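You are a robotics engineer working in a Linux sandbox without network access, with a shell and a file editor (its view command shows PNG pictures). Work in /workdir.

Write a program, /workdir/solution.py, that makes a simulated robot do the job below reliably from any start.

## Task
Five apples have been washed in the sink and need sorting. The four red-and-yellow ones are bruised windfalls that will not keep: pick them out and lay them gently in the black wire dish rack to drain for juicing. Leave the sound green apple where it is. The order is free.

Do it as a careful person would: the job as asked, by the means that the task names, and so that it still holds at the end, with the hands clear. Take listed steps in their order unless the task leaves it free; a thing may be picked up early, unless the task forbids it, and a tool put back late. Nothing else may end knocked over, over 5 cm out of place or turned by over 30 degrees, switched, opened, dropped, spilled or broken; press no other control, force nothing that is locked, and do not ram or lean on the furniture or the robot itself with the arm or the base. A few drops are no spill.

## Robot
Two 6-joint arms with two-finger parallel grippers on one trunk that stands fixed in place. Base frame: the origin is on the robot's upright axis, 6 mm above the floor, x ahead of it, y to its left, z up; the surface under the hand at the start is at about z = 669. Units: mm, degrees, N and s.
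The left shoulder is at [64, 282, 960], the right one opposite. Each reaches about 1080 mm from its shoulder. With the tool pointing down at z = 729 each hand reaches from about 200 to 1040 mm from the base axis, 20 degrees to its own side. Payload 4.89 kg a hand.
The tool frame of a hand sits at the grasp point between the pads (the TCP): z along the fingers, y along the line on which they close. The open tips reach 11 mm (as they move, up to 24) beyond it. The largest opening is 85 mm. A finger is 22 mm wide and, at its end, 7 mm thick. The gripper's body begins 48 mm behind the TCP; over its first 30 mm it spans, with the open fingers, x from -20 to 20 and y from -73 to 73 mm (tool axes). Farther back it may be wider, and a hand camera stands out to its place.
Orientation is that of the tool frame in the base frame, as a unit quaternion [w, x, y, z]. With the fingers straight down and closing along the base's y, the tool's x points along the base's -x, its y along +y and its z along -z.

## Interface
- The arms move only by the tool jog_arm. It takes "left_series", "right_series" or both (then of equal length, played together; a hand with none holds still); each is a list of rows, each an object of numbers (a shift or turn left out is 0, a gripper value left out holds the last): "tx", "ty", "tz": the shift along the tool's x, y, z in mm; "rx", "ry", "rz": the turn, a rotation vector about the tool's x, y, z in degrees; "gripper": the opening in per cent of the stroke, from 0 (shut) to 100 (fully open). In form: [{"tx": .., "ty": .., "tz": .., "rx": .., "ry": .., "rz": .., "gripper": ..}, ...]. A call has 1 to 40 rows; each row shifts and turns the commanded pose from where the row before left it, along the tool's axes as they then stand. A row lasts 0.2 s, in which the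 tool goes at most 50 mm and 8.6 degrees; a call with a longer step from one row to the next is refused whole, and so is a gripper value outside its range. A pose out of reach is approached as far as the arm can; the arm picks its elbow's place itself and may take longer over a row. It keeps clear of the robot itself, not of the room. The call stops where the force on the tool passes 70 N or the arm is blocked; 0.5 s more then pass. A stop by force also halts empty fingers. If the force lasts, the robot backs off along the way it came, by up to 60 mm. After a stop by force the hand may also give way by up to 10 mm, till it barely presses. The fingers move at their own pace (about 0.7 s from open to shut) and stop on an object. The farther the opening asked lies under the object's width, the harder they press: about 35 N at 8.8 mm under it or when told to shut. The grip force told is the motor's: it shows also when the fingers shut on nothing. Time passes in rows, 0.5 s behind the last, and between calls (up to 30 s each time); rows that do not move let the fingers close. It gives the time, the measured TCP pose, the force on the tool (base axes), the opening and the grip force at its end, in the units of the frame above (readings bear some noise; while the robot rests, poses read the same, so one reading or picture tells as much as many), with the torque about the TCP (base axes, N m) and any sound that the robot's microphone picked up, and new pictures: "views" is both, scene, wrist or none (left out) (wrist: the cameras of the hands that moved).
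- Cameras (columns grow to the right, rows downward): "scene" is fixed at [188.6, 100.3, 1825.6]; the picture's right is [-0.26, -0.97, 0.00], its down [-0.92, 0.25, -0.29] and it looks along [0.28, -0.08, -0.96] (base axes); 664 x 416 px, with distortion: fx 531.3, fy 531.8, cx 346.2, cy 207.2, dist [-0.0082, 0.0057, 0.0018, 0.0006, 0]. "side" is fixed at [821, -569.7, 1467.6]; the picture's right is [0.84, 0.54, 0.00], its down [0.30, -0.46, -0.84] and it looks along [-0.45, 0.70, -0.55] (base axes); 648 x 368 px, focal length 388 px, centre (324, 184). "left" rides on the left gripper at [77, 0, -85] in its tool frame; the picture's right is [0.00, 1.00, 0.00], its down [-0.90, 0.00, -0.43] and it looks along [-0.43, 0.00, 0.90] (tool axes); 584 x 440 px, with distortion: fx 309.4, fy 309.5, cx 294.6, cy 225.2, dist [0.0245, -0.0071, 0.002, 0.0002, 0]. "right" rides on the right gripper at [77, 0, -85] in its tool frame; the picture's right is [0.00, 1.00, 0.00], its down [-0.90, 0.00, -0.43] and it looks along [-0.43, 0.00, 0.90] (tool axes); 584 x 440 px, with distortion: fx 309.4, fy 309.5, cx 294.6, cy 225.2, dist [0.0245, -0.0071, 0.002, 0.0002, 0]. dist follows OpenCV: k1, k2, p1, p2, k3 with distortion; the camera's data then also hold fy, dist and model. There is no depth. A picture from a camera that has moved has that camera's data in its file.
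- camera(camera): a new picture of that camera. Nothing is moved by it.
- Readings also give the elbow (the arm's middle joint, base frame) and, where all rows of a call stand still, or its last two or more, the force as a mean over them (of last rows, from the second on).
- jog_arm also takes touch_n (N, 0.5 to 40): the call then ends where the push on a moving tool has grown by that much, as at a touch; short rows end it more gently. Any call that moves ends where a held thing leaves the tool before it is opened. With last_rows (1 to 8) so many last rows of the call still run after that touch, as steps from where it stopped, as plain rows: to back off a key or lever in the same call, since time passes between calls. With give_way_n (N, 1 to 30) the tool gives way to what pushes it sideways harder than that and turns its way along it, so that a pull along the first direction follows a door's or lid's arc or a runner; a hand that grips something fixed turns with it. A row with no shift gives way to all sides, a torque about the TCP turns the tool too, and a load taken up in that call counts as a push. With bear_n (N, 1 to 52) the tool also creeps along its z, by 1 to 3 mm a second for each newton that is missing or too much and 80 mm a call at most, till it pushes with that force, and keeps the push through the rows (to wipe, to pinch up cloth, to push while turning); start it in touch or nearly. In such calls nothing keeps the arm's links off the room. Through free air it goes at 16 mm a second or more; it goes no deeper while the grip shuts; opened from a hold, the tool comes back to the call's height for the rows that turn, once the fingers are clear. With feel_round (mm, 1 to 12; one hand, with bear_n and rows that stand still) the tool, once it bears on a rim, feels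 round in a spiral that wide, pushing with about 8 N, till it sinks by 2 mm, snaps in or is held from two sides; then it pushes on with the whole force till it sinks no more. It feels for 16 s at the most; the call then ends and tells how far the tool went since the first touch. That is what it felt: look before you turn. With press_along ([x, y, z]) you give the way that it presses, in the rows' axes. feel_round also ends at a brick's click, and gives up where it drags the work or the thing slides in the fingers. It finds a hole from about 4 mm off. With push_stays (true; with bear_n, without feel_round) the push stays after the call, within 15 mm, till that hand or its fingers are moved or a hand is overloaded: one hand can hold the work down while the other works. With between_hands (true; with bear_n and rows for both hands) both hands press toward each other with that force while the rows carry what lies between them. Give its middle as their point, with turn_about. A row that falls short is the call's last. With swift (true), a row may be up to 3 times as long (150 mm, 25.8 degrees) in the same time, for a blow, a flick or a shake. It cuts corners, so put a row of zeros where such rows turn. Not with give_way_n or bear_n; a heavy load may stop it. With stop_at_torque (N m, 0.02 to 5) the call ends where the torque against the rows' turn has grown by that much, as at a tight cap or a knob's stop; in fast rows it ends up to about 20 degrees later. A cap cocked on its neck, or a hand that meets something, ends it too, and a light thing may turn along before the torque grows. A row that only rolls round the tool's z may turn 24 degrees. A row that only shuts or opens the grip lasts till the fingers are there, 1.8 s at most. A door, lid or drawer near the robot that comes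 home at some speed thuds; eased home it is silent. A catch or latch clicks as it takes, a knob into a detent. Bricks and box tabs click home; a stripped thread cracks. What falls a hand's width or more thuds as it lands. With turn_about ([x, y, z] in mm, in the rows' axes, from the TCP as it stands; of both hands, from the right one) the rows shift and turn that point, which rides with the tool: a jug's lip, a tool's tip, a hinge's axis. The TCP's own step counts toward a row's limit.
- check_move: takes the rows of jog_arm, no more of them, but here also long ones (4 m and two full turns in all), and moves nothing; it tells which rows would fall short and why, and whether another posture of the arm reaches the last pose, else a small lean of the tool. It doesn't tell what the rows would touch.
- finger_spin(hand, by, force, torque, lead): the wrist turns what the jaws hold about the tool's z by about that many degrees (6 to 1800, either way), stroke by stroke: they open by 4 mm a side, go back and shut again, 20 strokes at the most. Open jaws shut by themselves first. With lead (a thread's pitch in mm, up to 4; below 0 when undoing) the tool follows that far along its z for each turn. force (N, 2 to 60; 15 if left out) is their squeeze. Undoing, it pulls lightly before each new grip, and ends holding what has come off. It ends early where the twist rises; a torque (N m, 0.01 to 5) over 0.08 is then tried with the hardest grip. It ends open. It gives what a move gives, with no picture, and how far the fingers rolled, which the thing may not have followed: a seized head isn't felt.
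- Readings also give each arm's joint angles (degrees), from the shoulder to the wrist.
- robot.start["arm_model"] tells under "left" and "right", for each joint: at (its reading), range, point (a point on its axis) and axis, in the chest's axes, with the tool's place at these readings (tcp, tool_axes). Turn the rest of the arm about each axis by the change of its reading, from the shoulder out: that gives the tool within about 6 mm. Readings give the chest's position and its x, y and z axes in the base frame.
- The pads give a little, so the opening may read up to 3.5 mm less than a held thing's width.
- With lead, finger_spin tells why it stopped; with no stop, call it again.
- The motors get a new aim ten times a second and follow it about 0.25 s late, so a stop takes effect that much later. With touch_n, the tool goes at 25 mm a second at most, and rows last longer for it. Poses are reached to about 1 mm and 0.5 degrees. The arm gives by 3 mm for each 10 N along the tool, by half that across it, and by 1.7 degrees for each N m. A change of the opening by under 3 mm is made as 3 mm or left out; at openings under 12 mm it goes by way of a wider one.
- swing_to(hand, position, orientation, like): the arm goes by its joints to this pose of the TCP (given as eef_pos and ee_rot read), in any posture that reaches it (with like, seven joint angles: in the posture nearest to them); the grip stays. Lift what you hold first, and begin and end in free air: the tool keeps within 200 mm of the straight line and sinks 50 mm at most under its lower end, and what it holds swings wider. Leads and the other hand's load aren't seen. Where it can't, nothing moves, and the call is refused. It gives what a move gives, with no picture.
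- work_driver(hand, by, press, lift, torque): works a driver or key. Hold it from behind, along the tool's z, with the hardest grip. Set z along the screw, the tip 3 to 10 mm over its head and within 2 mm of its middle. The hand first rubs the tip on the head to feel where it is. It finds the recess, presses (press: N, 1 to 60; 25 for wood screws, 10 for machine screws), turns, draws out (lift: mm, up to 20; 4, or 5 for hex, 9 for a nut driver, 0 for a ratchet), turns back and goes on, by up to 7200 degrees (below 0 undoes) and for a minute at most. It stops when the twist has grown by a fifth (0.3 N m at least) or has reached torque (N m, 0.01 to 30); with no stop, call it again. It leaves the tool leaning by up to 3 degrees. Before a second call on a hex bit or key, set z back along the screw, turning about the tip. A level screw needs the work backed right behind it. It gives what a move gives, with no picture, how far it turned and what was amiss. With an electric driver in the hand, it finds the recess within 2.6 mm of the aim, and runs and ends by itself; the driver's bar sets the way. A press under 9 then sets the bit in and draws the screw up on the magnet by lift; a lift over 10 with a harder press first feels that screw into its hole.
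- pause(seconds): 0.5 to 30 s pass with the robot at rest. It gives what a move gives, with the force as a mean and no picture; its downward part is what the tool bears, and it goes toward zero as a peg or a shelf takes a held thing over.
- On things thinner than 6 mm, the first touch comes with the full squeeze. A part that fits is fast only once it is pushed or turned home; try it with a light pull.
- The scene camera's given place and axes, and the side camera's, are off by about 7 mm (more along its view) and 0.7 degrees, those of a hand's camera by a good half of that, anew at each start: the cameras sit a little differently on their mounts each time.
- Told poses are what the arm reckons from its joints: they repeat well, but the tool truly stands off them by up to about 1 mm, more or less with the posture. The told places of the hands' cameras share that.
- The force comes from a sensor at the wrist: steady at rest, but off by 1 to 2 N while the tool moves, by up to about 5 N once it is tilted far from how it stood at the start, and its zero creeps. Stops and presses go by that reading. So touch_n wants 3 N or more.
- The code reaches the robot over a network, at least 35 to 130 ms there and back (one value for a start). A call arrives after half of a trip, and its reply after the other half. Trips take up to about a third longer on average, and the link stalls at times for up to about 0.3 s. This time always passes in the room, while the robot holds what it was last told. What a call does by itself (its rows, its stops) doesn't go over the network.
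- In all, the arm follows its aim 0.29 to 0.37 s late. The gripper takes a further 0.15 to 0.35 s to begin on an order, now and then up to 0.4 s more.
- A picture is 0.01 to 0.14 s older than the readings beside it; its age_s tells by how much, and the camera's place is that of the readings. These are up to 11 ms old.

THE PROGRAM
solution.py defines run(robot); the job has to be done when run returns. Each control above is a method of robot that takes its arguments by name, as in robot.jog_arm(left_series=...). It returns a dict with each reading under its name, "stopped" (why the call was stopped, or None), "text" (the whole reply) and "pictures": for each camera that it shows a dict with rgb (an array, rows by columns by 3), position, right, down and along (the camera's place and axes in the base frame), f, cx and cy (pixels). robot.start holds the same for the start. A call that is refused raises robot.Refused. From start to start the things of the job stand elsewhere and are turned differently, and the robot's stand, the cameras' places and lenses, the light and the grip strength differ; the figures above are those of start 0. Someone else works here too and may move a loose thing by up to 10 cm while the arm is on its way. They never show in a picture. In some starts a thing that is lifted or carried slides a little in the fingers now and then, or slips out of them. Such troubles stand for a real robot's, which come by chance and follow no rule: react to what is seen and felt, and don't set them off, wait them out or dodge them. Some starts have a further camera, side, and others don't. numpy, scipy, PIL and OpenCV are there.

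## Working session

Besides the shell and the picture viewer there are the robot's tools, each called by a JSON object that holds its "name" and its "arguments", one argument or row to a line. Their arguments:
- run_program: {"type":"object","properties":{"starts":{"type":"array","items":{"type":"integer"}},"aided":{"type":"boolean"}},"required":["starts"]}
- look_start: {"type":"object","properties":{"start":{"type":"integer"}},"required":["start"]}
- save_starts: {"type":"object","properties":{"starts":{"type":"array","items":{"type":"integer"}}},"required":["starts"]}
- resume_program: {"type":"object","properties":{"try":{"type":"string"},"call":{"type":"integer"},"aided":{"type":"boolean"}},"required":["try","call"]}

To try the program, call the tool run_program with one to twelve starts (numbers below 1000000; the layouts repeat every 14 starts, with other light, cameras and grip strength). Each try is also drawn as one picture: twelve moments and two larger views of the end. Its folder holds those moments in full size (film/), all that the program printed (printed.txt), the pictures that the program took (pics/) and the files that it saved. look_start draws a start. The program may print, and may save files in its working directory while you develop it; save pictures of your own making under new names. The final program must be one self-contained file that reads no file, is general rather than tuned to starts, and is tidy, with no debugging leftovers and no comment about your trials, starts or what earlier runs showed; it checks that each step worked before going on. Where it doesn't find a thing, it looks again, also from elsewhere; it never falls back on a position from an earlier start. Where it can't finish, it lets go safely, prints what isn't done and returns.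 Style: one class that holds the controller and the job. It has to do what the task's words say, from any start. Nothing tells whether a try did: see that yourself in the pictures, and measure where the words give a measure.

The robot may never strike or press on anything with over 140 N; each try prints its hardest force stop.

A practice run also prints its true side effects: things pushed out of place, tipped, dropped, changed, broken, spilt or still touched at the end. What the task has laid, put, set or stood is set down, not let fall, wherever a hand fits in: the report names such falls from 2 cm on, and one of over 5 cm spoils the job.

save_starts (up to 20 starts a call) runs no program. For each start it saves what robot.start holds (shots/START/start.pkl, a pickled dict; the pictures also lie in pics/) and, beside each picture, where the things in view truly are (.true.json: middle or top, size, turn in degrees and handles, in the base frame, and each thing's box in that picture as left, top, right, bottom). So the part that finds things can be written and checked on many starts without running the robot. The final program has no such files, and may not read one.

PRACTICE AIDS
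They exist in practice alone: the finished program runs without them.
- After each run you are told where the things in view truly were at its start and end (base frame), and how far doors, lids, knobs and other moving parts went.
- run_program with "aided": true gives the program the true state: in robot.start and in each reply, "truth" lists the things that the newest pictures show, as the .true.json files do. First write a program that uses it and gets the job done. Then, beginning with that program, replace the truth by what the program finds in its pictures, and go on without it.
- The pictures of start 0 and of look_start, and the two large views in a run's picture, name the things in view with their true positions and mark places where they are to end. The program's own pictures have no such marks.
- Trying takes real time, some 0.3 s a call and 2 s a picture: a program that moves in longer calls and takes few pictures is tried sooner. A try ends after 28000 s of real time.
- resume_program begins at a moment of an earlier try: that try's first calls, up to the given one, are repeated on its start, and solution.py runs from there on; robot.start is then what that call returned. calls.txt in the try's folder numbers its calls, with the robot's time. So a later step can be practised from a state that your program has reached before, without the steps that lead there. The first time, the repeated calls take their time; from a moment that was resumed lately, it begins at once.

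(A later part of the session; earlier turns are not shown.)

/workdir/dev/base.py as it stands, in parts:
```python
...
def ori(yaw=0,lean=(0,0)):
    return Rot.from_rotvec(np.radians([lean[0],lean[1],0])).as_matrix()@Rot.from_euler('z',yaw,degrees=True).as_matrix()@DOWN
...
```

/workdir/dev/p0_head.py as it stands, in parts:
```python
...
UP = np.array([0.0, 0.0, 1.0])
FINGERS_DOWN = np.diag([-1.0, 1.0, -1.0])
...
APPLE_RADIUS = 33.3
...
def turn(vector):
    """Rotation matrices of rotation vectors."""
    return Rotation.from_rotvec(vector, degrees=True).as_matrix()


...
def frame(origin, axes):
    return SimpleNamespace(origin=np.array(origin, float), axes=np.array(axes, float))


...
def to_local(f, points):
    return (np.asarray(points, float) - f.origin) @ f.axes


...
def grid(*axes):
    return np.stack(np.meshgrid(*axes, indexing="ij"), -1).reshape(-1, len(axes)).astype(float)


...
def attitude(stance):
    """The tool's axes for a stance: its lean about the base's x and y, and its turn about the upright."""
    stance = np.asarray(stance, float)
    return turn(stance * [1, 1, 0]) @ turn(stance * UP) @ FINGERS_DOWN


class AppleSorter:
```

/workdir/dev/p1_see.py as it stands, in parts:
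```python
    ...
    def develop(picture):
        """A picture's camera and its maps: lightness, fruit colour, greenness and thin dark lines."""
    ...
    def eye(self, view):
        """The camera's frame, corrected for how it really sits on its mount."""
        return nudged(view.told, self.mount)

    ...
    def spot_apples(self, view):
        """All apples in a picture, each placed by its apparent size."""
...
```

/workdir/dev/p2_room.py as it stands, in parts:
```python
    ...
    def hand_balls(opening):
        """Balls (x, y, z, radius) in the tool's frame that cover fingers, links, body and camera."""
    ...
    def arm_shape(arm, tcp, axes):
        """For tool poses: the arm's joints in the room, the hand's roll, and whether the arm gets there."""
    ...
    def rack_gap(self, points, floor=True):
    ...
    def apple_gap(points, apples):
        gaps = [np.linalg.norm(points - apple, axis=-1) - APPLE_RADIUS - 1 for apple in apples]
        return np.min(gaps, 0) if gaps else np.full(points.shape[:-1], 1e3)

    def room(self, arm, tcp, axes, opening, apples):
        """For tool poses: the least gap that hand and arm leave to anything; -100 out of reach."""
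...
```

```bash
cd /workdir; cat dev/p2_room.py; cat dev/base.py; cat solution.py; cat dev/tplan.py; cat dev/tsee.py
```

```text
    # ------------------------------------------------------------------ room for hand and arm

    @staticmethod
    def hand_balls(opening):
        """Balls (x, y, z, radius) in the tool's frame that cover fingers, links, body and camera."""
        y = opening / 2
        tip = np.sqrt(57 ** 2 - (y - 4) ** 2) - 31.5
        half = [(x, y + 6, tip - back, 6.5) for x in (-5.5, 5.5) for back in (5, 16, 27, 38)]
        half += [(x, y + 5, tip - 45, 8) for x in (-12, 12)]
        half += [(x, *joint, 10) for x in (-9, 9) for joint in np.linspace([y + 21, tip - 54], [60, -87], 3)]
        half += [(0, 20, -70, 22), (0, 12, -90, 30), (-48, 8, -91, 13), (-48, 8, -116, 13)]
        middle = [(85, 0, -102, 22), (55, 0, -120, 14)] + [(0, 0, z, 40) for z in range(-125, -251, -25)]
        return np.r_[half, np.array(half) * [1, -1, 1, 1], middle]

    @staticmethod
    def arm_shape(arm, tcp, axes):
        """For tool poses: the arm's joints in the room, the hand's roll, and whether the arm gets there."""
        wrist = tcp - TOOL_LENGTH * axes[:, :, 2]
        offset = wrist - arm.base
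        heading = np.arctan2(offset[:, 1], offset[:, 0]) + arm.sign * np.arcsin(
            WRIST_SIDE / np.maximum(np.hypot(offset[:, 0], offset[:, 1]), WRIST_SIDE))
        left = np.c_[-np.sin(heading), np.cos(heading), 0 * heading]
        side, link = arm.sign * left, unit(np.cross(axes[:, :, 2], left))
        shoulder = arm.base - WRIST_SIDE * side
        knuckle = wrist - WRIST_LINK * link
        span = np.linalg.norm(knuckle - shoulder, axis=1, keepdims=True)
        out = (knuckle - shoulder) / span
        along = np.minimum((span ** 2 + UPPER_ARM ** 2 - FOREARM ** 2) / (2 * span), UPPER_ARM)
        elbow = shoulder + along * out + np.sqrt(UPPER_ARM ** 2 - along ** 2) * np.cross(out, left)
        roll = np.degrees(np.arctan2(-(axes[:, :, 1] * link).sum(1), -(axes[:, :, 0] * link).sum(1)))
        reaches = (span[:, 0] > 160) & (span[:, 0] < UPPER_ARM + FOREARM - 12) & (np.abs(roll) < 160)
        return SimpleNamespace(wrist=wrist, link=link, knuckle=knuckle, side=side, shoulder=shoulder,
                               elbow=elbow, heading=np.degrees(heading), reaches=reaches)

    def sink_gap(self, points):
        p = to_local(self.sink, points)
        flare = BASIN_FLARE * np.clip(p[..., 2:] / BASIN_DEPTH, 0, 1)
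        wall = -np.minimum(rounded_box(p[..., :2], BASIN_FLOOR + flare, 48),
                           rounded_box((p - OTHER_DRAIN)[..., :2], OTHER_FLOOR + flare, 48))
        above = p[..., 2] - BASIN_DEPTH
        return np.where(above > 0, np.hypot(np.maximum(wall, 0), above), np.minimum(wall, p[..., 2]))

    def tap_gap(self, points):
        p = to_local(self.sink, points) - TAP
        flat, gap = np.stack([p @ TAP_WAY, p[..., 2]], -1), np.inf
        for a, way in zip(SPOUT_ARC, np.diff(SPOUT_ARC, axis=0)):
            share = np.clip((flat - a) @ way / (way @ way), 0, 1)
            gap = np.minimum(gap, np.linalg.norm(flat - a - share[..., None] * way, axis=-1))
        return np.hypot(gap, p @ np.cross(UP, TAP_WAY)) - 20

    def rack_gap(self, points, floor=True):
        p = to_local(self.rack, points)
        x, y, z = np.moveaxis(p, -1, 0)
        half = (RACK_FLOOR + (RACK_RIM - RACK_FLOOR) * np.clip(p[..., 2:] / RACK_RIM[2], 0, 1))[..., :2]
        wall = rounded_box(p[..., :2], half, 10)
        gap = np.hypot(wall, z - np.clip(z, 0, RACK_RIM[2])) - 3
        if floor:
            gap = np.minimum(gap, np.hypot(np.maximum(wall, 0), np.maximum(z, 0)) - 1.5)
        flank = np.stack([np.abs(y - PRONG_Y), z - PRONG_TOP], -1)
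        way = np.array([PRONG_HALF, -PRONG_TOP])
        nearest = np.clip(flank @ way / (way @ way), 0, 1)[..., None] * way
        across = np.linalg.norm(flank - nearest, axis=-1) * (flank @ [PRONG_TOP, PRONG_HALF] > 0)
        gap = np.minimum(gap, np.hypot(across, x - np.clip(x, PRONG_X[0], PRONG_X[-1])) - 1.5)
        q = to_local(self.pot, p)
        half = POT_FOOT + (POT_TOP - POT_FOOT) * np.clip(q[..., 2:] / POT_HEIGHT, 0, 1)
        beside = np.maximum(rounded_box(q[..., :2], half, 12), 0)
        return np.minimum(gap, np.hypot(beside, np.maximum(q[..., 2] - POT_HEIGHT, 0)) - 4)

    @staticmethod
    def apple_gap(points, apples):
        gaps = [np.linalg.norm(points - apple, axis=-1) - APPLE_RADIUS - 1 for apple in apples]
        return np.min(gaps, 0) if gaps else np.full(points.shape[:-1], 1e3)

    def room(self, arm, tcp, axes, opening, apples):
        """For tool poses: the least gap that hand and arm leave to anything; -100 out of reach."""
        tcp = np.broadcast_to(tcp, (len(axes), 3))
        balls = self.hand_balls(opening)
        hand = tcp[:, None] + np.einsum("nij,kj->nki", axes, balls[:, :3])
        arm = self.arm_shape(arm, tcp, axes)
        upper = (arm.elbow - arm.shoulder)[:, None]
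        from_shoulder = hand - arm.shoulder[:, None]
        share = np.clip((from_shoulder * upper).sum(-1, keepdims=True) / UPPER_ARM ** 2, 0, 1)
        own = np.linalg.norm(from_shoulder - share * upper, axis=-1) - 85
        gaps = [own, self.sink_gap(hand), self.rack_gap(hand), self.apple_gap(hand, apples)]
        gap = (np.min(gaps, 0) - balls[:, 3]).min(1)
        links = np.stack([arm.wrist - d * arm.link for d in (0, 30, 60, 90, 120)]
                         + [arm.knuckle + d * arm.side for d in (30, 60, 90, 125, 160)]
                         + [arm.knuckle + 130 * arm.side + s * (arm.elbow - arm.knuckle)
                            for s in (0.08, 0.16, 0.24, 0.32)], 1)
        gaps = [self.sink_gap(links), self.rack_gap(links), self.tap_gap(links), self.apple_gap(links, apples)]
        gap = np.minimum(gap, np.min(gaps, (0, 2)) - 48)
        gap = np.minimum(gap, (self.tap_gap(hand[:, -8:]) - balls[-8:, 3]).min(1))
        return np.where(arm.reaches, gap, -100.0)

import numpy as np, pickle
from scipy.spatial.transform import Rotation as Rot
DOWN=np.diag([-1.,1.,-1.])
def ori(yaw=0,lean=(0,0)):
    return Rot.from_rotvec(np.radians([lean[0],lean[1],0])).as_matrix()@Rot.from_euler('z',yaw,degrees=True).as_matrix()@DOWN
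class B:
    def __init__(s,robot):
        s.r=robot; s.st=robot.start; s.shots=[]
    def pose(s,h):
        q=s.st[h+'_ee_rot']
        return np.array(s.st[h+'_eef_pos']),Rot.from_quat([*q[1:],q[0]]).as_matrix()
    def rows(s,h,p1,R1=None,step=45,grip=None):
        p,R=s.pose(h)
        if R1 is None: R1=R
        rv=Rot.from_matrix(R.T@R1).as_rotvec()
        d=np.array(p1,float)-p
        n=int(max(1,np.ceil(np.linalg.norm(d)/step),np.ceil(np.degrees(np.linalg.norm(rv))/8)))
        out=[]
        for i in range(n):
            t=R.T@d/n; r=np.degrees(rv/n)
            out.append(dict(zip(['tx','ty','tz','rx','ry','rz'],map(float,[*t,*r]))))
            if grip is not None: out[-1]['gripper']=grip
            R=R@Rot.from_rotvec(rv/n).as_matrix()
        return out
    def move(s,h,p1,R1=None,step=45,grip=None,still=0,**kw):
        rows=s.rows(h,p1,R1,step,grip)+[{'tx':0}]*still
        for i in range(0,len(rows),40):
            s.st=s.r.jog_arm(**{h+'_series':rows[i:i+40]},**kw)
            if s.st['stopped']: break
        print(h,np.round(p1,1),'->',s.st[h+'_eef_pos'],s.st['stopped'],s.st[h+'_wrist_force'],s.st[h+'_joint angles'],s.st['clock'])
        return s.st
    def shot(s,c):
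        r=s.r.camera(camera=c)
        s.shots.append(dict(cam=c,pic=r['pictures'][c],st={k:v for k,v in s.st.items() if k!='pictures'},truth=r.get('truth')))
        return r
    def save(s):
        pickle.dump(s.shots,open('shots.pkl','wb'))
import numpy as np, pickle
from scipy.spatial.transform import Rotation as Rot
DOWN=np.diag([-1.,1.,-1.])
def ori(yaw=0,lean=(0,0)):
    return Rot.from_rotvec(np.radians([lean[0],lean[1],0])).as_matrix()@Rot.from_euler('z',yaw,degrees=True).as_matrix()@DOWN
class B:
    def __init__(s,robot):
        s.r=robot; s.st=robot.start; s.shots=[]
    def pose(s,h):
        q=s.st[h+'_ee_rot']
        return np.array(s.st[h+'_eef_pos']),Rot.from_quat([*q[1:],q[0]]).as_matrix()
    def rows(s,h,p1,R1=None,step=45,grip=None):
        p,R=s.pose(h)
        if R1 is None: R1=R
        rv=Rot.from_matrix(R.T@R1).as_rotvec()
        d=np.array(p1,float)-p
        n=int(max(1,np.ceil(np.linalg.norm(d)/step),np.ceil(np.degrees(np.linalg.norm(rv))/8)))
        out=[]
        for i in range(n):
            t=R.T@d/n; r=np.degrees(rv/n)
            out.append(dict(zip(['tx','ty','tz','rx','ry','rz'],map(float,[*t,*r]))))
            if grip is not None: out[-1]['gripper']=grip
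            R=R@Rot.from_rotvec(rv/n).as_matrix()
        return out
    def move(s,h,p1,R1=None,step=45,grip=None,still=0,**kw):
        rows=s.rows(h,p1,R1,step,grip)+[{'tx':0}]*still
        for i in range(0,len(rows),40):
            s.st=s.r.jog_arm(**{h+'_series':rows[i:i+40]},**kw)
            if s.st['stopped']: break
        print(h,np.round(p1,1),'->',s.st[h+'_eef_pos'],s.st['stopped'],s.st[h+'_wrist_force'],s.st[h+'_joint angles'],s.st['clock'])
        return s.st
    def shot(s,c):
        r=s.r.camera(camera=c)
        s.shots.append(dict(cam=c,pic=r['pictures'][c],st={k:v for k,v in s.st.items() if k!='pictures'},truth=r.get('truth')))
        return r
    def save(s):
        pickle.dump(s.shots,open('shots.pkl','wb'))
def run(robot):
    b=B(robot);h='right'
    def show(tag):
        r=robot.pause(seconds=1);b.st=r
        print('  ',tag,r[h+'_eef_pos'],r[h+'_mean force'],r[h+'_grip_width'],r[h+'_grip_force'])
    def tr(c):
        r=b.shot(c);print([(t['name'][:4],t.get('centre'),t.get('tilt')) for t in r['truth'] if 'apple' in t['name'] or 'rack' in t['name']])
    b.move('left',[280,620,1260])
    Rk=Rot.from_euler('z',174,degrees=True).as_matrix();O=np.array([559,122,853.])
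    for p,yaw,slot,py,ln in [([529,-73,701],60,[90,-70,0],-6,(0,0)),([675,-106,701],30,[90,60,0],-6,(-20,0))]:
        p=np.array(p,float)
        b.move(h,p+[-30,-40,330],ori(yaw,(10,0)),grip=95)
        b.move(h,p+[0,-23,128],still=2);b.shot(h)
        b.move(h,p+[0,-10,55],step=15,still=2);b.shot(h)
        b.move(h,p,step=5,touch_n=5);b.shot(h);show('at')
        for g in (78,72):
            b.st=robot.jog_arm(right_series=[{'gripper':g}]);show(g)
        print(b.st['text'])
        b.shot(h)
        b.move(h,p+[0,-23,128],step=20);show('lift');tr(h)
        b.move(h,p+[-30,-40,330])
        s=O+Rk@slot
        b.move(h,s+[0,0,170],ori(py,ln),still=2);show('over');tr(h)
        b.move(h,s+[0,0,48],step=5,touch_n=4);show('low');tr(h)
        b.move(h,s+[0,0,20],step=.8,touch_n=3);print(b.st['text']);show('touch');tr(h)
        b.st=robot.jog_arm(right_series=[{'gripper':90}]);show('open');tr(h)
        q,R=b.pose(h)
        b.move(h,q-R[:,2]*50,step=10);b.move(h,s+[0,0,200],still=2);tr(h)
    c=np.array([546.2,-163.7,665]);Rs=Rot.from_euler('z',-6.4,degrees=True).as_matrix()
    b.move(h,c+[0,0,350],ori(-6.4),grip=0)
    for a,d,ln in [([-60,80,12],[0,70,0],35),([-60,80,50],[0,70,0],35),([-60,80,100],[0,80,0],35),([-60,80,150],[0,80,0],35)]:
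        R=Rs@ori(0,(ln,0))
        b.move(h,c+Rs@a+[0,0,20]+[0,0,max(0,100-a[2])],R)
        b.move(h,c+Rs@a+[0,0,20],R,step=5,touch_n=4)
        b.move(h,c+Rs@(np.array(a)+d)+[0,0,20],R,step=2,touch_n=4);show('wall')
        q,R=b.pose(h);print('tip in sink',(q+R[:,2]*24+R[:,1]*7-c)@Rs)
        b.move(h,c+Rs@a+[0,0,20],R,step=20)
    b.save()
import pickle,time,sys
exec(open('p0_head.py').read()+open('p1_see.py').read()+open('p2_room.py').read())
np.set_printoptions(precision=0,suppress=True,linewidth=200)
arms=[SimpleNamespace(base=np.array([60,420*s,960.]),sign=s) for s in (1,-1)]
for s in (15,16,17,18,19,20,21,23,24,25,26,27):
    D=pickle.load(open(f'scene{s}.pkl','rb'))
    A=AppleSorter();A.__dict__.update(D)
    st=grid(np.arange(-30,31,5),np.arange(-30,31,5),np.arange(-180,180,15));st=st[np.hypot(st[:,0],st[:,1])<=32]
    R=attitude(st);lean=np.hypot(st[:,0],st[:,1])
    print('==',s,to_local(A.sink,A.rack.origin))
    for p,g in D['apples']:
        if g: continue
        out=[];t=time.time()
        for arm in arms:
            oth=[q for q,_ in D['apples'] if q is not p]
            r=np.min([A.room(arm,p-b*R[:,:,2]+u*UP,R,80,oth) for b,u in((0,0),(25,0),(70,0),(130,0))],0)
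            out.append(np.array([r[lean<=m].max() for m in (0,10,15,20,25,32)]))
            sc=np.minimum(r,12)-.2*lean;out.append(st[sc.argmax()])
        print(to_local(A.sink,p)[:2],*out)
import pickle,time,sys
exec(open('p0_head.py').read()+open('p1_see.py').read())
np.set_printoptions(precision=1,suppress=True,linewidth=200)
for s in (15,16,17,18,19,20,21,23,24,25,26,27):
    S=pickle.load(open(f'../runs/003_start{s}/shots.pkl','rb'))
    T=[t for x in S for t in x['truth']]
    A=AppleSorter();A.mount=np.zeros(6);A.wires=A.rack_wires()
    t0=time.time()
    V=[A.develop(x['pic']) for x in S[:6]]
    m=A.triangulate_apples([V[1],V[0]]);t1=time.time()
    ap=np.unique([t['centre'] for t in T if 'windfall' in t['name']],axis=0)
    z=np.median([a.at[2] for a in A.spot_apples(V[1]) if a.whole>.7])
    rack=A.search_rack(V[:2],z-APPLE_REST+BASIN_DEPTH+RACK_FEET);t2=time.time()
    tr=[t for t in S[4]['truth'] if 'top' in t][0]
    def err(r): return np.r_[to_base(r,[60,0,0])-tr['top'],(np.degrees(np.arctan2(r.axes[1,0],r.axes[0,0]))-tr['yaw']+180)%360-180,np.degrees(np.arccos(r.axes[2,2]))]
    print('==',s,len(m),'zsize',round(z-ap[:,2].mean(),1),'rack0',err(rack),round(A.rack_match(V[:2],rack),2))
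    rack=A.search_rack(V[3:],rack.origin[2],[rack])
    rack=A.snap_rack(V,rack,calibrate=True);A.rack=rack;t3=time.time()
    print('  rack',err(rack),'match',[round(float(A.rack_match(V[3:],nudged(rack,d))),2) for d in ([0]*6,[0,0,0,0,0,180],[25,0,0,0,0,0],[0,38.3,0,0,0,0])],'mount',A.mount)
    pot=A.fit_pot(V[3:]);t4=time.time()
    tp=[t for t in S[4]['truth'] if 'cutlery' in t['name']][0]
    print('  pot',to_base(rack,to_base(pot,[0,0,50]))-tp['centre'],pot.origin,np.degrees(np.arctan2(pot.axes[1,0],pot.axes[0,0])))
    m=A.triangulate_apples([V[2],V[1],V[0]]+V[3:])
    print('  apples',len(m),[m[np.linalg.norm(m-a,axis=1).argmin()]-a for a in ap])
    sink=A.fit_sink(V,m);t5=time.time()
    sp=[t for t in T if t['name']=='swivel spout']
    import json
    sp=[t for c in ('scene','right','left','side') for t in json.load(open(f'../shots/{s%14}/pics/000_{c}.true.json'))['things'] if t['name']=='swivel spout'][0]
    d=np.array(sp['pivot'])-sp['handles'][0];a=np.arctan2(d[1],d[0])-np.radians(11.5)
    print('  sink',None if sink is None else (to_local(sink,sp['pivot'])[:2],np.degrees([np.arctan2(sink.axes[1,0],sink.axes[0,0]),a])),'t',np.diff([t0,t1,t2,t3,t4,t5]))
    print('  ',[(int(np.linalg.norm(m-a.at,axis=1).min()),int(a.whole*100),int(a.hue*100),int(a.sat*100)) for v in V[:3] for a in A.spot_apples(v)])
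    pickle.dump(dict(sink=sink,rack=rack,pot=pot,apples=[(m[np.linalg.norm(m-a.at,axis=1).argmin()],a.green) for a in A.spot_apples(V[2])]),open(f'scene{s}.pkl','wb'))
```

```bash
cd /workdir/dev; cat cam.py | head -60; python -c "
import pickle,numpy as np,cv2
S=pickle.load(open('../runs/004_start7/shots.pkl','rb'))
print(len(S))
ims=[np.asarray(s['pic']['rgb'],np.uint8) for s in S]
rows=[np.hstack(ims[i:i+3]) for i in (0,3,6)]
cv2.imwrite('m.png',np.vstack(rows)[:,:,::-1])
print(S[4]['truth'])
"
```

```text
import numpy as np, cv2, pickle
from scipy.spatial.transform import Rotation as Rot
class Cam:
    def __init__(s,p,fix=None):
        s.rgb=p['rgb']; s.pos=np.array(p['position'],float)
        R=np.array([p['right'],p['down'],p['along']],float).T
        u,_,vt=np.linalg.svd(R); s.R=u@vt
        if fix is not None:
            s.pos=s.pos+s.R@fix[:3]; s.R=s.R@Rot.from_rotvec(np.radians(fix[3:])).as_matrix()
        s.K=np.array([[p['f'],0,p['cx']],[0,p.get('fy',p['f']),p['cy']],[0,0,1]])
        s.d=np.array(p.get('dist',np.zeros(5)),float)
    def proj(s,P):
        q=(np.asarray(P,float)-s.pos)@s.R
        z=np.maximum(q[...,2],1e-3);x=q[...,0]/z;y=q[...,1]/z
        r=np.minimum(x*x+y*y,2.5);k1,k2,p1,p2,k3=s.d
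        g=1+r*(k1+r*(k2+r*k3))
        return np.stack([s.K[0,0]*(x*g+2*p1*x*y+p2*(r+2*x*x))+s.K[0,2],s.K[1,1]*(y*g+p1*(r+2*y*y)+2*p2*x*y)+s.K[1,2]],-1)
    def ray(s,uv):
        uv=np.asarray(uv,float)
        n=cv2.undistortPoints(uv.reshape(-1,1,2),s.K,s.d).reshape(-1,2)
        d=np.c_[n,np.ones(len(n))]@s.R.T
        return (d/np.linalg.norm(d,axis=1)[:,None]).reshape(uv.shape[:-1]+(3,))
def mont(ims,n):
    ims=list(ims)+[ims[0]*0]*(-len(ims)%n)
    return np.vstack([np.hstack(ims[i:i+n]) for i in range(0,len(ims),n)])
def ortho(c,o,ex,ey,xr,yr,k=2,grid=20):
    xs=np.arange(xr[0],xr[1],1/k);ys=np.arange(yr[0],yr[1],1/k)
    X,Y=np.meshgrid(xs,ys)
    P=np.array(o)+X[...,None]*np.array(ex)+Y[...,None]*np.array(ey)
    uv=c.proj(P).astype(np.float32)
    im=cv2.remap(c.rgb[...,::-1].copy(),uv[...,0],uv[...,1],cv2.INTER_CUBIC)
    if grid:
        ov=im.copy()
        for x in range(int(np.ceil(xr[0]/grid))*grid,int(xr[1]),grid):
            u=int((x-xr[0])*k);cv2.line(ov,(u,0),(u,len(ys)),(0,255,0),1)
        for y in range(int(np.ceil(yr[0]/grid))*grid,int(yr[1]),grid):
            u=int((y-yr[0])*k);cv2.line(ov,(0,u),(len(xs),u),(0,255,0),1)
        im=cv2.addWeighted(im,.7,ov,.3,0)
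        for x in range(int(np.ceil(xr[0]/grid))*grid,int(xr[1]),grid): cv2.putText(im,str(x),(int((x-xr[0])*k)+1,12),0,.38,(0,0,255),1)
        for y in range(int(np.ceil(yr[0]/grid))*grid,int(yr[1]),grid): cv2.putText(im,str(y),(0,int((y-yr[0])*k)-2),0,.38,(0,0,255),1)
    return im
20
[{'name': 'windfall apple', 'centre': [529.0, -96.0, 823.0], 'size': [63.0, 63.0, 61.0], 'yaw': -173.0, 'tilt': 0, 'foot_top_z': [793.0, 853.0]}, {'name': 'dish rack', 'top': [499.0, 129.0, 853.0], 'size': [160.0, 200.0], 'yaw': 174.0}, {'name': 'windfall apple', 'centre': [440.0, -232.0, 696.0], 'size': [63.0, 63.0, 61.0], 'yaw': 174.0, 'tilt': 0, 'foot_top_z': [665.0, 726.0]}, {'name': 'windfall apple', 'centre': [675.0, -106.0, 696.0], 'size': [64.0, 64.0, 62.0], 'yaw': -125.0, 'tilt': 0, 'foot_top_z': [665.0, 727.0]}, {'name': 'windfall apple', 'centre': [628.0, -246.0, 696.0], 'size': [63.0, 63.0, 61.0], 'yaw': 72.0, 'tilt': 0, 'foot_top_z': [665.0, 726.0]}, {'name': 'cooking apple', 'centre': [523.0, -160.0, 697.0], 'size': [63.0, 63.0, 63.0], 'yaw': 174.0, 'tilt': 0, 'foot_top_z': [665.0, 728.0]}, {'name': 'cutlery pot', 'centre': [597.0, 58.0, 903.0], 'size': [85.0, 70.0, 100.0], 'yaw': -178.0, 'tilt': 0, 'foot_top_z': [853.0, 953.0]}, {'name': 'dish rack', 'centre': [559.0, 122.0, 881.0], 'size': [348.0, 254.0, 102.0], 'yaw': 174.0, 'tilt': 0, 'foot_top_z': [830.0, 932.0]}, {'name': 'sponge pot', 'centre': [810.0, 165.0, 880.0], 'size': [110.0, 85.0, 100.0], 'yaw': 174.0, 'tilt': 0, 'foot_top_z': [830.0, 930.0]}, {'name': 'tap lever', 'centre': [757.0, -466.0, 875.0], 'handles': [[702.0, -460.0, 875.0]], 'moves': 'turns', 'axis': [0.11, 0.99, 0.0], 'pivot': [777.0, -466.0, 876.0], 'now': -0.0, 'shut_open': [0.0, 50.0]}, {'name': 'swivel spout', 'centre': [699.0, -424.0, 1081.0],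 'handles': [[670.0, -426.0, 1146.0]], 'moves': 'turns', 'axis': [0.0, 0.0, 1.0], 'pivot': [782.0, -416.0, 911.0], 'now': 0.0, 'shut_open': [-50.0, 30.0]}]
```

View /workdir/dev/m.png

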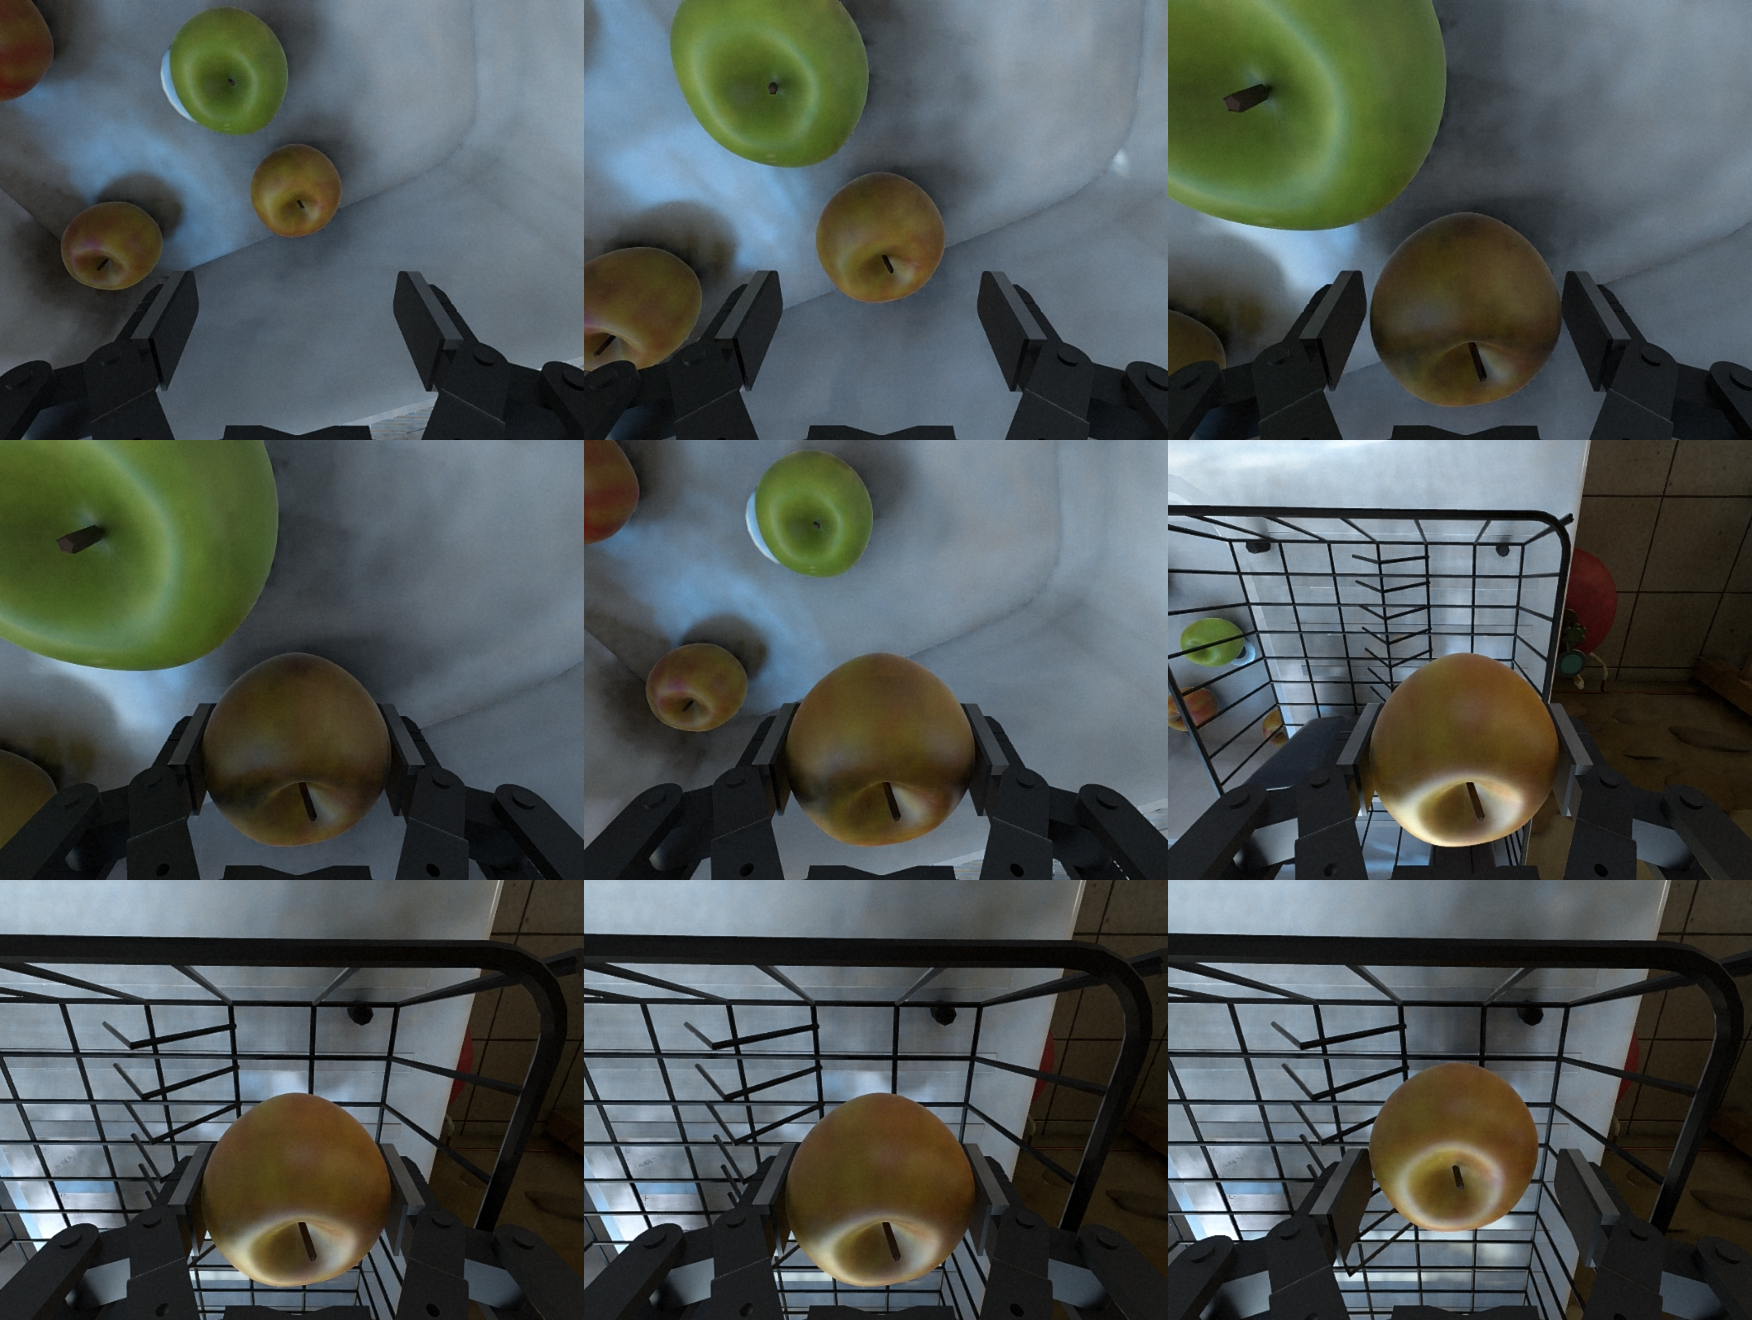

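```bash
cd /workdir/dev; cat > tchk.py <<'E'
import pickle,time,sys
exec(open('p0_head.py').read()+open('p1_see.py').read()+open('p2_room.py').read())
np.set_printoptions(precision=1,suppress=True,linewidth=200)
arm=SimpleNamespace(base=np.array([60,-420,960.]),sign=-1)
A=AppleSorter();A.mount=np.zeros(6)
A.sink=frame([546.2,-163.7,665],turn(-6.4*UP));A.rack=frame([559,122,853],turn(174*UP))
A.pot=frame(np.r_[to_local(A.rack,[597,58,853])],turn(8*UP))
def r(p,st,op): return A.room(arm,np.array(p,float),attitude([st]),op,[])
for z in (930,920,909,900,889): print('rim',z,r([475.7,201.1,z],[0,0,-6],65))
print('2nd',r([464.3,71.7,895],[-20,0,-6],67))
from base import ori
for p in ([495.4, -77.5, 785.3],[495.3,-77.3,735.9],[498.1, -79.7, 730.6],[501.7, -58.5, 736.3],[502.3, -65.5, 725.0],[501.2, -29.8, 734.5]):
    R=(turn(-6.4*UP)@ori(0,(35,0)))[None]
    sh=A.arm_shape(arm,np.array([p]),R)
    print(p,A.room(arm,np.array(p),R,8,[]),to_local(A.sink,sh.knuckle),to_local(A.sink,sh.knuckle+130*sh.side),to_local(A.sink,sh.wrist))
S=pickle.load(open('../runs/004_start7/shots.pkl','rb'))
for s in S:
    v=A.develop(s['pic']);q=s['st']['right_ee_rot'];T=frame(s['st']['right_eef_pos'],Rotation.from_quat([*q[1:],q[0]]).as_matrix())
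    print([(to_local(T,a.at),round(a.whole,2),bool(a.green)) for a in A.spot_apples(v)])
E
python tchk.py | sed 's/array//g;s/np.float64//g'
```

```text
rim 930 [5.3]
rim 920 [4.]
rim 909 [1.2]
rim 900 [-7.6]
rim 889 [-12.2]
2nd [7.8]
[495.4, -77.5, 785.3] [41.8] [[-154.7  -85.4  299.9]] [[-119.5 -210.5  299.9]] [[-60.1 -58.8 318.5]]
[495.3, -77.3, 735.9] [34.4] [[-154.8  -85.3  250.5]] [[-119.5 -210.4  250.5]] [[-60.2 -58.6 269.1]]
[498.1, -79.7, 730.6] [32.6] [[-152.   -86.7  245.6]] [[-117.5 -212.1  245.6]] [[-57.2 -60.7 263.8]]
[501.7, -58.5, 736.3] [17.2] [[-149.   -69.3  248.5]] [[-109.  -193.   248.5]] [[-55.9 -39.2 269.5]]
[502.3, -65.5, 725.0] [22.9] [[-148.2  -74.8  238.1]] [[-110.1 -199.1  238.1]] [[-54.6 -46.1 258.2]]
[501.2, -29.8, 734.5] [-11.5] [[-149.9  -46.   243. ]] [[-102.6 -167.1  243. ]] [[-59.6 -10.8 267.7]]
[(([ 77.1, -37.3, 120.3]), (1.0), True), (([  0.6,   0.7, 133.7]), (1.0), False), (([ -40.7, -138.4,  127.2]), (0.98), False)]
[(([ 0.4,  1.1, 62.2]), (1.0), False), (([ 76.8, -36.8,  46.6]), (0.73), True), (([ -41.8, -139.1,   58.6]), (0.6), False)]
[(([0.4, 1.2, 9.2]), (1.0), False), (([ 76.1, -36.9,  -6.7]), (0.5), True)]
[(([-0.3,  0.8,  9.9]), (0.93), False), (([ 76. , -36.6,  -6.8]), (0.5), True)]
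[(([ 75.6, -37. , 120.9]), (1.0), True), (([ -42.1, -137.9,  127.4]), (1.0), False), (([-0.7,  0.4,  9.9]), (0.93), False)]
[(([ -77.8, -341.8,  318.8]), (0.92), True), (([-0.2,  0.4,  9. ]), (0.9), False), (([-305.9, -594.1,  520.2]), (0.73), False), (([-33.8, 296.4, 703.1]), (0.4), False)]
[(([-0.3,  0.6,  9.4]), (0.92), False), (([-219.7,  229.4,  264.7]), (0.47), False), (([-468.6,  433.9,  650.9]), (0.42), False)]
[(([-0.5,  0.8,  9.1]), (0.97), False), (([-222.8,  233. ,  267. ]), (0.5), False), (([-408.3,  381.6,  560.2]), (0.4), False)]
[(([ 6.3, -3. , 25.5]), (1.0), False), (([-781.9,  361.1,  530.2]), (0.58), False), (([-460.4,  433. ,  652.1]), (0.52), False), (([-645.7,  567.4,  678.5]), (0.52), False), (([-322. ,  331.5,  383.4]), (0.47), False), (([-492.6,  515. ,  452.2]), (0.47), False), (([-360.9,  466. ,  549.5]), (0.42), False), (([-57.1, 162.8, 171.5]), (0.4), False)]
[(([  7.4,  -4.9, 166.9]), (0.98), False), (([ -81.1, -350.7,  353. ]), (0.92), True), (([-195.9, -430.3,  359.9]), (0.83), False), (([-473.5, -560.7,  742.1]), (0.52), False), (([-543.5,  268.7,  736.8]), (0.42), False)]
[(([  0. ,   0.7, 132.8]), (0.97), False), (([107.2, -94.7, 115. ]), (0.55), False)]
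[(([ 0.8,  0.1, 61.2]), (1.0), False)]
[(([0.7, 0.2, 8.2]), (0.85), False)]
[(([0.5, 0.3, 8.9]), (0.78), False)]
[(([0.4, 0.1, 8.7]), (0.92), False), (([108.2, -95.3, 115.9]), (0.55), False)]
[(([   4.5, -177.2,  414.5]), (1.0), False), (([-0.3,  0.5,  9.7]), (0.98), False), (([-180.4, -168.6,  414.3]), (0.9), False), (([ -70.1, -100.9,  384.5]), (0.88), True), (([ 12.2, 159.1,  83.4]), (0.53), False)]
[(([0.1, 0. , 9.6]), (0.97), False), (([-184.1, -210.9,  303.7]), (0.87), False), (([   1.9, -220.9,  303. ]), (0.83), False), (([ -70.8, -140.1,  267.1]), (0.78), True)]
[(([-184.4, -211.5,  297.2]), (0.97), False), (([-0.2, -0. ,  9.4]), (0.95), False), (([   1.5, -221. ,  295.7]), (0.93), False), (([ -70.3, -139.8,  258.4]), (0.82), True)]
[(([   1.5, -220.7,  295.2]), (0.95), False), (([-2.8, -4.4, 11.8]), (0.93), False), (([ -70.6, -140.4,  259.5]), (0.82), True), (([-184.9, -212. ,  298.4]), (0.78), False), (([-648. , -346.1,  598.2]), (0.4), False)]
[(([   6.9, -167.3,  441.3]), (1.0), False), (([  4.8,  37. , 164.6]), (1.0), False), (([-179.2, -160.2,  444.1]), (0.93), False), (([-69.3, -92.7, 416.3]), (0.83), True), (([ 13.3, 169.7, 113.7]), (0.62), False)]
```

```bash
cd /workdir; ls runs/004_start7 runs/004_start7/film; python -c "
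import pickle
s=pickle.load(open('shots/7/start.pkl','rb'))
print(s.keys()); print(s['arm_model']['right'])
print(s['text'][:3000])
"
```

```text
runs/004_start7:
calls.txt
film
film.png
pics
printed.txt
shots.pkl
solution.py

runs/004_start7/film:
00_0s.png
01_13s.png
02_24s.png
03_36s.png
04_47s.png
05_60s.png
06_65s.png
07_81s.png
08_93s.png
09_107s.png
10_129s.png
11_144s.png
dict_keys(['stopped', 'text', 'clock', 'left_eef_pos', 'left_ee_rot', 'left_wrist_force', 'left_moment', 'left_grip_width', 'left_grip_force', 'left_joint angles', 'left_elbow', 'right_eef_pos', 'right_ee_rot', 'right_wrist_force', 'right_moment', 'right_grip_width', 'right_grip_force', 'right_joint angles', 'right_elbow', 'chest position', 'chest axes', 'pictures', 'arm_model'])
{'at': [-5.42, -12.8, 0.0, 89.27, 76.46, 90.01, -5.43], 'range': [[-170.0, 170.0], [-95.0, 112.0], [0.0, 0.0], [2.0, 164.0], [-66.0, 273.0], [-170.0, 170.0], [-175.0, 175.0]], 'point': [[60.0, -420.0, 0.0], [73.0, -282.6, 0.0], [73.0, -282.6, 0.0], [-33.1, -404.1, 414.4], [346.3, -440.1, 506.1], [358.3, -313.7, 506.1], [457.9, -323.2, 406.1]], 'axis': [[0.0, 0.0, 1.0], [0.0944, 0.9955, 0.0], [0.0, 0.0, 0.0], [0.0944, 0.9955, 0.0], [-0.0944, -0.9955, 0.0], [-0.9955, 0.0944, 0.0001], [-0.0002, -0.0002, -1.0]], 'slides': [False, False, False, False, False, False, False], 'tcp': [457.8, -323.2, 264.1], 'tool_axes': [[-1.0, -0.0003, 0.0002], [-0.0003, 1.0, -0.0002], [-0.0002, -0.0002, -1.0]]}
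clock: 0.0
left_eef_pos: [535.8, 164.8, 1154.2]
left_ee_rot: [0.0, 0.0, 1.0, 0.0]
left_wrist_force: [0.0, 0.0, 0.0]
left_moment: [0.0, 0.0, 0.0]
left_grip_width: 85.2
left_grip_force: 0.1
left_joint angles: [13.8, 4.2, 0.0, 84.0, 88.2, 90.0, 13.9]
left_elbow: [89.1, 405.9, 1384.0]
right_eef_pos: [458.0, -322.9, 1223.9]
right_ee_rot: [0.0, 0.0, 1.0, 0.0]
right_wrist_force: [0.0, 0.0, 0.0]
right_moment: [0.0, 0.0, 0.0]
right_grip_width: 85.2
right_grip_force: 0.0
right_joint angles: [-5.4, -12.8, 0.0, 89.3, 76.5, 90.0, -5.4]
right_elbow: [-33.1, -404.0, 1373.9]
chest position: [-0.0, -0.0, 960.1]
chest axes: [[1.0, 0.0001, 0.0], [-0.0001, 1.0, 0.0], [0.0, 0.0, 1.0]]
```

View /workdir/runs/004_start7/film/09_107s.png

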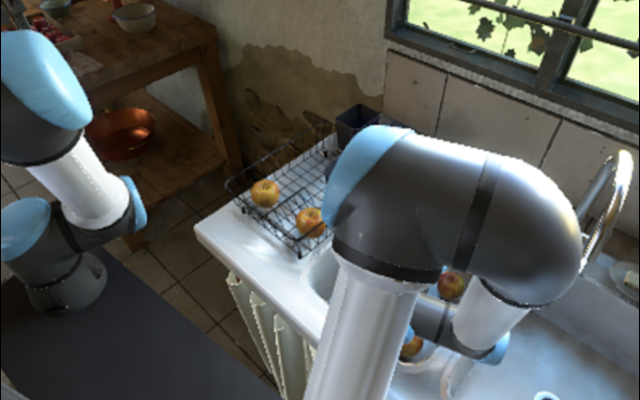

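```bash
cd /workdir; sed -n 50,75p runs/004_start7/calls.txt | cut -c1-400
```

```text
50 70.7 s jog_arm
51 73.3 s jog_arm
52 74.9 s pause
53 75.0 s camera
54 80.6 s jog_arm
55 82.2 s pause
56 82.3 s camera
57 85.0 s jog_arm
58 86.6 s pause
59 86.7 s camera
60 87.9 s jog_arm
61 89.5 s pause
62 89.6 s camera
63 91.3 s jog_arm
64 92.9 s jog_arm
65 93.0 s camera
66 95.0 s jog_arm
67 96.9 s jog_arm
68 101.5 s jog_arm
69 105.6 s jog_arm
70 107.2 s pause
71 108.3 s jog_arm
72 109.4 s jog_arm
73 112.0 s jog_arm
74 117.8 s jog_arm
75 119.4 s pause
```

```bash
cd /workdir/dev; python - <<'E'
s=open('p0_head.py').read()
s=s.replace('''    """The tool's axes for a stance: its lean about the base's x and y, and its turn about the upright."""
    stance = np.asarray(stance, float)
    return turn(stance * [1, 1, 0]) @ turn(stance * UP) @ FINGERS_DOWN''','''    """The tool's axes for a stance: it leans about x and y, and is then turned about the upright."""
    stance = np.asarray(stance, float)
    return turn(stance * UP) @ turn(stance * [1, 1, 0]) @ FINGERS_DOWN''')
open('p0_head.py','w').write(s)
s=open('p2_room.py').read()
s=s.replace("for s in (0.08, 0.16, 0.24, 0.32)], 1)","for s in (-0.1, 0.08, 0.16, 0.24, 0.32)], 1)").replace("np.min(gaps, (0, 2)) - 48","np.min(gaps, (0, 2)) - 58")
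open('p2_room.py','w').write(s)
E
cat > tslot.py <<'E'
import pickle,time,sys
exec(open('p0_head.py').read()+open('p1_see.py').read()+open('p2_room.py').read())
np.set_printoptions(precision=1,suppress=True,linewidth=200)
for s in (15,16,17,18,19,20,21,23,24,25,26,27):
    D=pickle.load(open(f'scene{s}.pkl','rb'));print(s,D['pot'].origin,np.degrees(np.arctan2(D['pot'].axes[1,0],D['pot'].axes[0,0])).round(),D['rack'].origin,np.degrees(np.arctan2(D['rack'].axes[1,0],D['rack'].axes[0,0])).round())
A=AppleSorter();A.rack=frame([0,0,0],np.eye(3));A.pot=frame([-45,60,0],np.eye(3))
st=grid(np.arange(-30,31,5),np.arange(-30,31,5),np.arange(-180,180,15));st=st[np.hypot(st[:,0],st[:,1])<=26]
R=attitude(st);lean=np.hypot(st[:,0],st[:,1])
balls=A.hand_balls(73);H=np.einsum("nij,kj->nki",R,balls[:,:3])
def ev(slots):
    P=np.c_[slots,np.full(len(slots),35.5)]
    print(slots)
    for i,p in enumerate(P):
      for oth in (list(P[:i]),list(np.delete(P,i,0))):
        r=np.min([(np.minimum(A.rack_gap(h),A.apple_gap(h,oth))-balls[:,3]).min(1) for h in [p+H-b*R[:,None,:,2] for b in (0,15,30)]],0)
        print('  ',p,'apple',np.round(min(A.rack_gap(p,False),A.apple_gap(p,oth))-APPLE_RADIUS,1),np.array([r[lean<=m].max() for m in (0,5,10,15,20,25)]),'leans ok',(r.reshape(-1,24).max(1)>5).mean().round(2),(r>5).mean().round(3),st[(np.minimum(r,10)-.2*lean).argmax()])
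ev([[42,55],[112,55],[105,-66],[15,-66]])
ev([[112,50],[42,60],[100,-64],[10,-64]])
ev([[112,68],[42,48],[100,-64],[5,-55]])
ev([[110,48],[42,72],[95,-64],[5,-60]])
E
python tslot.py
```

```text
15 [-47.  61.   0.] 4.0 [432.9 259.4 868.5] -10.0
16 [-43.  58.   0.] 12.0 [419.7 214.  862.3] -9.0
17 [-44.  58.   0.] 3.0 [586.6 207.6 858.5] 88.0
18 [-45.  52.   0.] 7.0 [420.  173.4 849.6] -29.0
19 [-43.  60.   0.] 0.0 [553.9 203.  854.5] -176.0
20 [-44.  61.   0.] 2.0 [550.6 163.9 873.2] 179.0
21 [-42.  60.   0.] 3.0 [557.7 122.1 858. ] 174.0
23 [-43.  59.   0.] 14.0 [498.  269.3 867. ] -174.0
24 [-43.  58.   0.] 4.0 [489.1 196.3 851.1] -178.0
25 [-43.  60.   0.] 2.0 [460.8 260.9 860.8] -177.0
26 [-43.  61.   0.] -2.0 [457.2 274.4 867.2] -173.0
27 [-49.  59.   0.] 10.0 [307.4 329.2 852.7] -87.0
[[42, 55], [112, 55], [105, -66], [15, -66]]
   [42.  55.  35.5] apple 12.1 [2.2 3.8 4.  5.  5.6 5.7] leans ok 0.26 0.012 [  0.  -5. 150.]
   [42.  55.  35.5] apple 2.4 [2.2 3.8 4.  4.2 4.2 4.2] leans ok 0.0 0.0 [  0.  -5. 150.]
   [112.   55.   35.5] apple 2.4 [2.2 3.8 4.  4.2 4.2 4.2] leans ok 0.0 0.0 [ 0. -5. 30.]
   [112.   55.   35.5] apple 2.4 [2.2 3.8 4.  4.2 4.2 4.2] leans ok 0.0 0.0 [ 0. -5. 30.]
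   [105.  -66.   35.5] apple 7.5 [-1.5  1.   3.3  3.3  4.3  4.4] leans ok 0.0 0.0 [-10.   0.  60.]
   [105.  -66.   35.5] apple 7.5 [-1.5  1.   3.3  3.3  4.   4. ] leans ok 0.0 0.0 [-10.   0.  60.]
   [ 15.  -66.   35.5] apple 7.7 [ 9.  11.3 12.4 12.4 12.4 12.4] leans ok 0.74 0.124 [-5.  0. 60.]
   [ 15.  -66.   35.5] apple 7.7 [ 9.  11.3 12.4 12.4 12.4 12.4] leans ok 0.74 0.124 [-5.  0. 60.]
[[112, 50], [42, 60], [100, -64], [10, -64]]
   [112.   50.   35.5] apple 10.6 [-0.2  1.5  2.1  3.5  3.6  3.7] leans ok 0.0 0.0 [-10. -10.  30.]
   [112.   50.   35.5] apple 3.1 [-0.2  1.5  1.6  2.3  2.3  2.3] leans ok 0.0 0.0 [ -5.   0. -30.]
   [42.  60.  35.5] apple 3.1 [-2.8  0.9  2.9  5.6  6.4  7.3] leans ok 0.17 0.007 [ -5. -15. 150.]
   [42.  60.  35.5] apple 3.1 [-2.8  0.9  2.9  5.6  6.4  7.3] leans ok 0.17 0.007 [ -5. -15. 150.]
   [100.  -64.   35.5] apple 5.9 [1.7 5.8 7.5 8.2 8.2 8.2] leans ok 0.63 0.056 [ -5.   5. 120.]
   [100.  -64.   35.5] apple 5.9 [1.7 5.8 5.8 5.8 5.8 5.8] leans ok 0.07 0.003 [  5.   0. -60.]
   [ 10.  -64.   35.5] apple 7.1 [11.  12.2 12.4 12.4 12.4 12.4] leans ok 0.74 0.126 [   0.    0. -120.]
   [ 10.  -64.   35.5] apple 7.1 [11.  12.2 12.4 12.4 12.4 12.4] leans ok 0.74 0.126 [   0.    0. -120.]
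[[112, 68], [42, 48], [100, -64], [5, -55]]
   [112.   68.   35.5] apple 10.8 [-3.5 -0.4  2.1  3.1  3.3  3.3] leans ok 0.0 0.0 [-10.   0. 135.]
   [112.   68.   35.5] apple 5.2 [-3.5 -1.   0.1  0.8  1.5  2.4] leans ok 0.0 0.0 [-15.  -5. 150.]
   [42.  48.  35.5] apple 5.2 [-1.8 -0.   2.   2.   2.   2. ] leans ok 0.0 0.0 [-10.   0. -30.]
   [42.  48.  35.5] apple 5.2 [-1.8 -0.   2.   2.   2.   2. ] leans ok 0.0 0.0 [-10.   0. -30.]
   [100.  -64.   35.5] apple 5.9 [1.7 5.8 7.5 8.2 8.2 8.2] leans ok 0.62 0.055 [ -5.   5. 120.]
   [100.  -64.   35.5] apple 5.9 [1.7 5.8 7.5 8.2 8.2 8.2] leans ok 0.26 0.011 [ -5.   5. 120.]
   [  5.  -55.   35.5] apple 1.9 [13.1 15.2 15.2 15.2 15.2 15.2] leans ok 0.7 0.148 [   0.    0. -120.]
   [  5.  -55.   35.5] apple 1.9 [13.1 15.2 15.2 15.2 15.2 15.2] leans ok 0.7 0.148 [   0.    0. -120.]
[[110, 48], [42, 72], [95, -64], [5, -60]]
   [110.   48.   35.5] apple 9.0 [-1.   2.6  4.1  5.1  5.1  5.1] leans ok 0.02 0.001 [-10.   0.  45.]
   [110.   48.   35.5] apple 4.5 [-1.   1.6  2.1  2.1  2.1  2.1] leans ok 0.0 0.0 [  0.  -5. -45.]
   [42.  72.  35.5] apple 4.5 [-7.5 -5.2 -5.2 -2.5 -2.2  0.5] leans ok 0.0 0.0 [  0. -25. 135.]
   [42.  72.  35.5] apple 4.5 [-7.5 -5.2 -5.2 -2.5 -2.2  0.5] leans ok 0.0 0.0 [  0. -25. 135.]
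   [ 95.  -64.   35.5] apple 5.9 [ 5.8  8.1 10.  10.  10.  10. ] leans ok 0.78 0.104 [-10.   0.  90.]
   [ 95.  -64.   35.5] apple 5.9 [5.8 7.7 7.7 7.7 7.7 7.7] leans ok 0.26 0.013 [ -5.   0. 120.]
   [  5.  -60.   35.5] apple 5.6 [11.  11.2 11.3 11.3 11.3 11.3] leans ok 0.72 0.126 [   0.    0. -120.]
   [  5.  -60.   35.5] apple 5.6 [11.  11.2 11.3 11.3 11.3 11.3] leans ok 0.72 0.126 [   0.    0. -120.]
```

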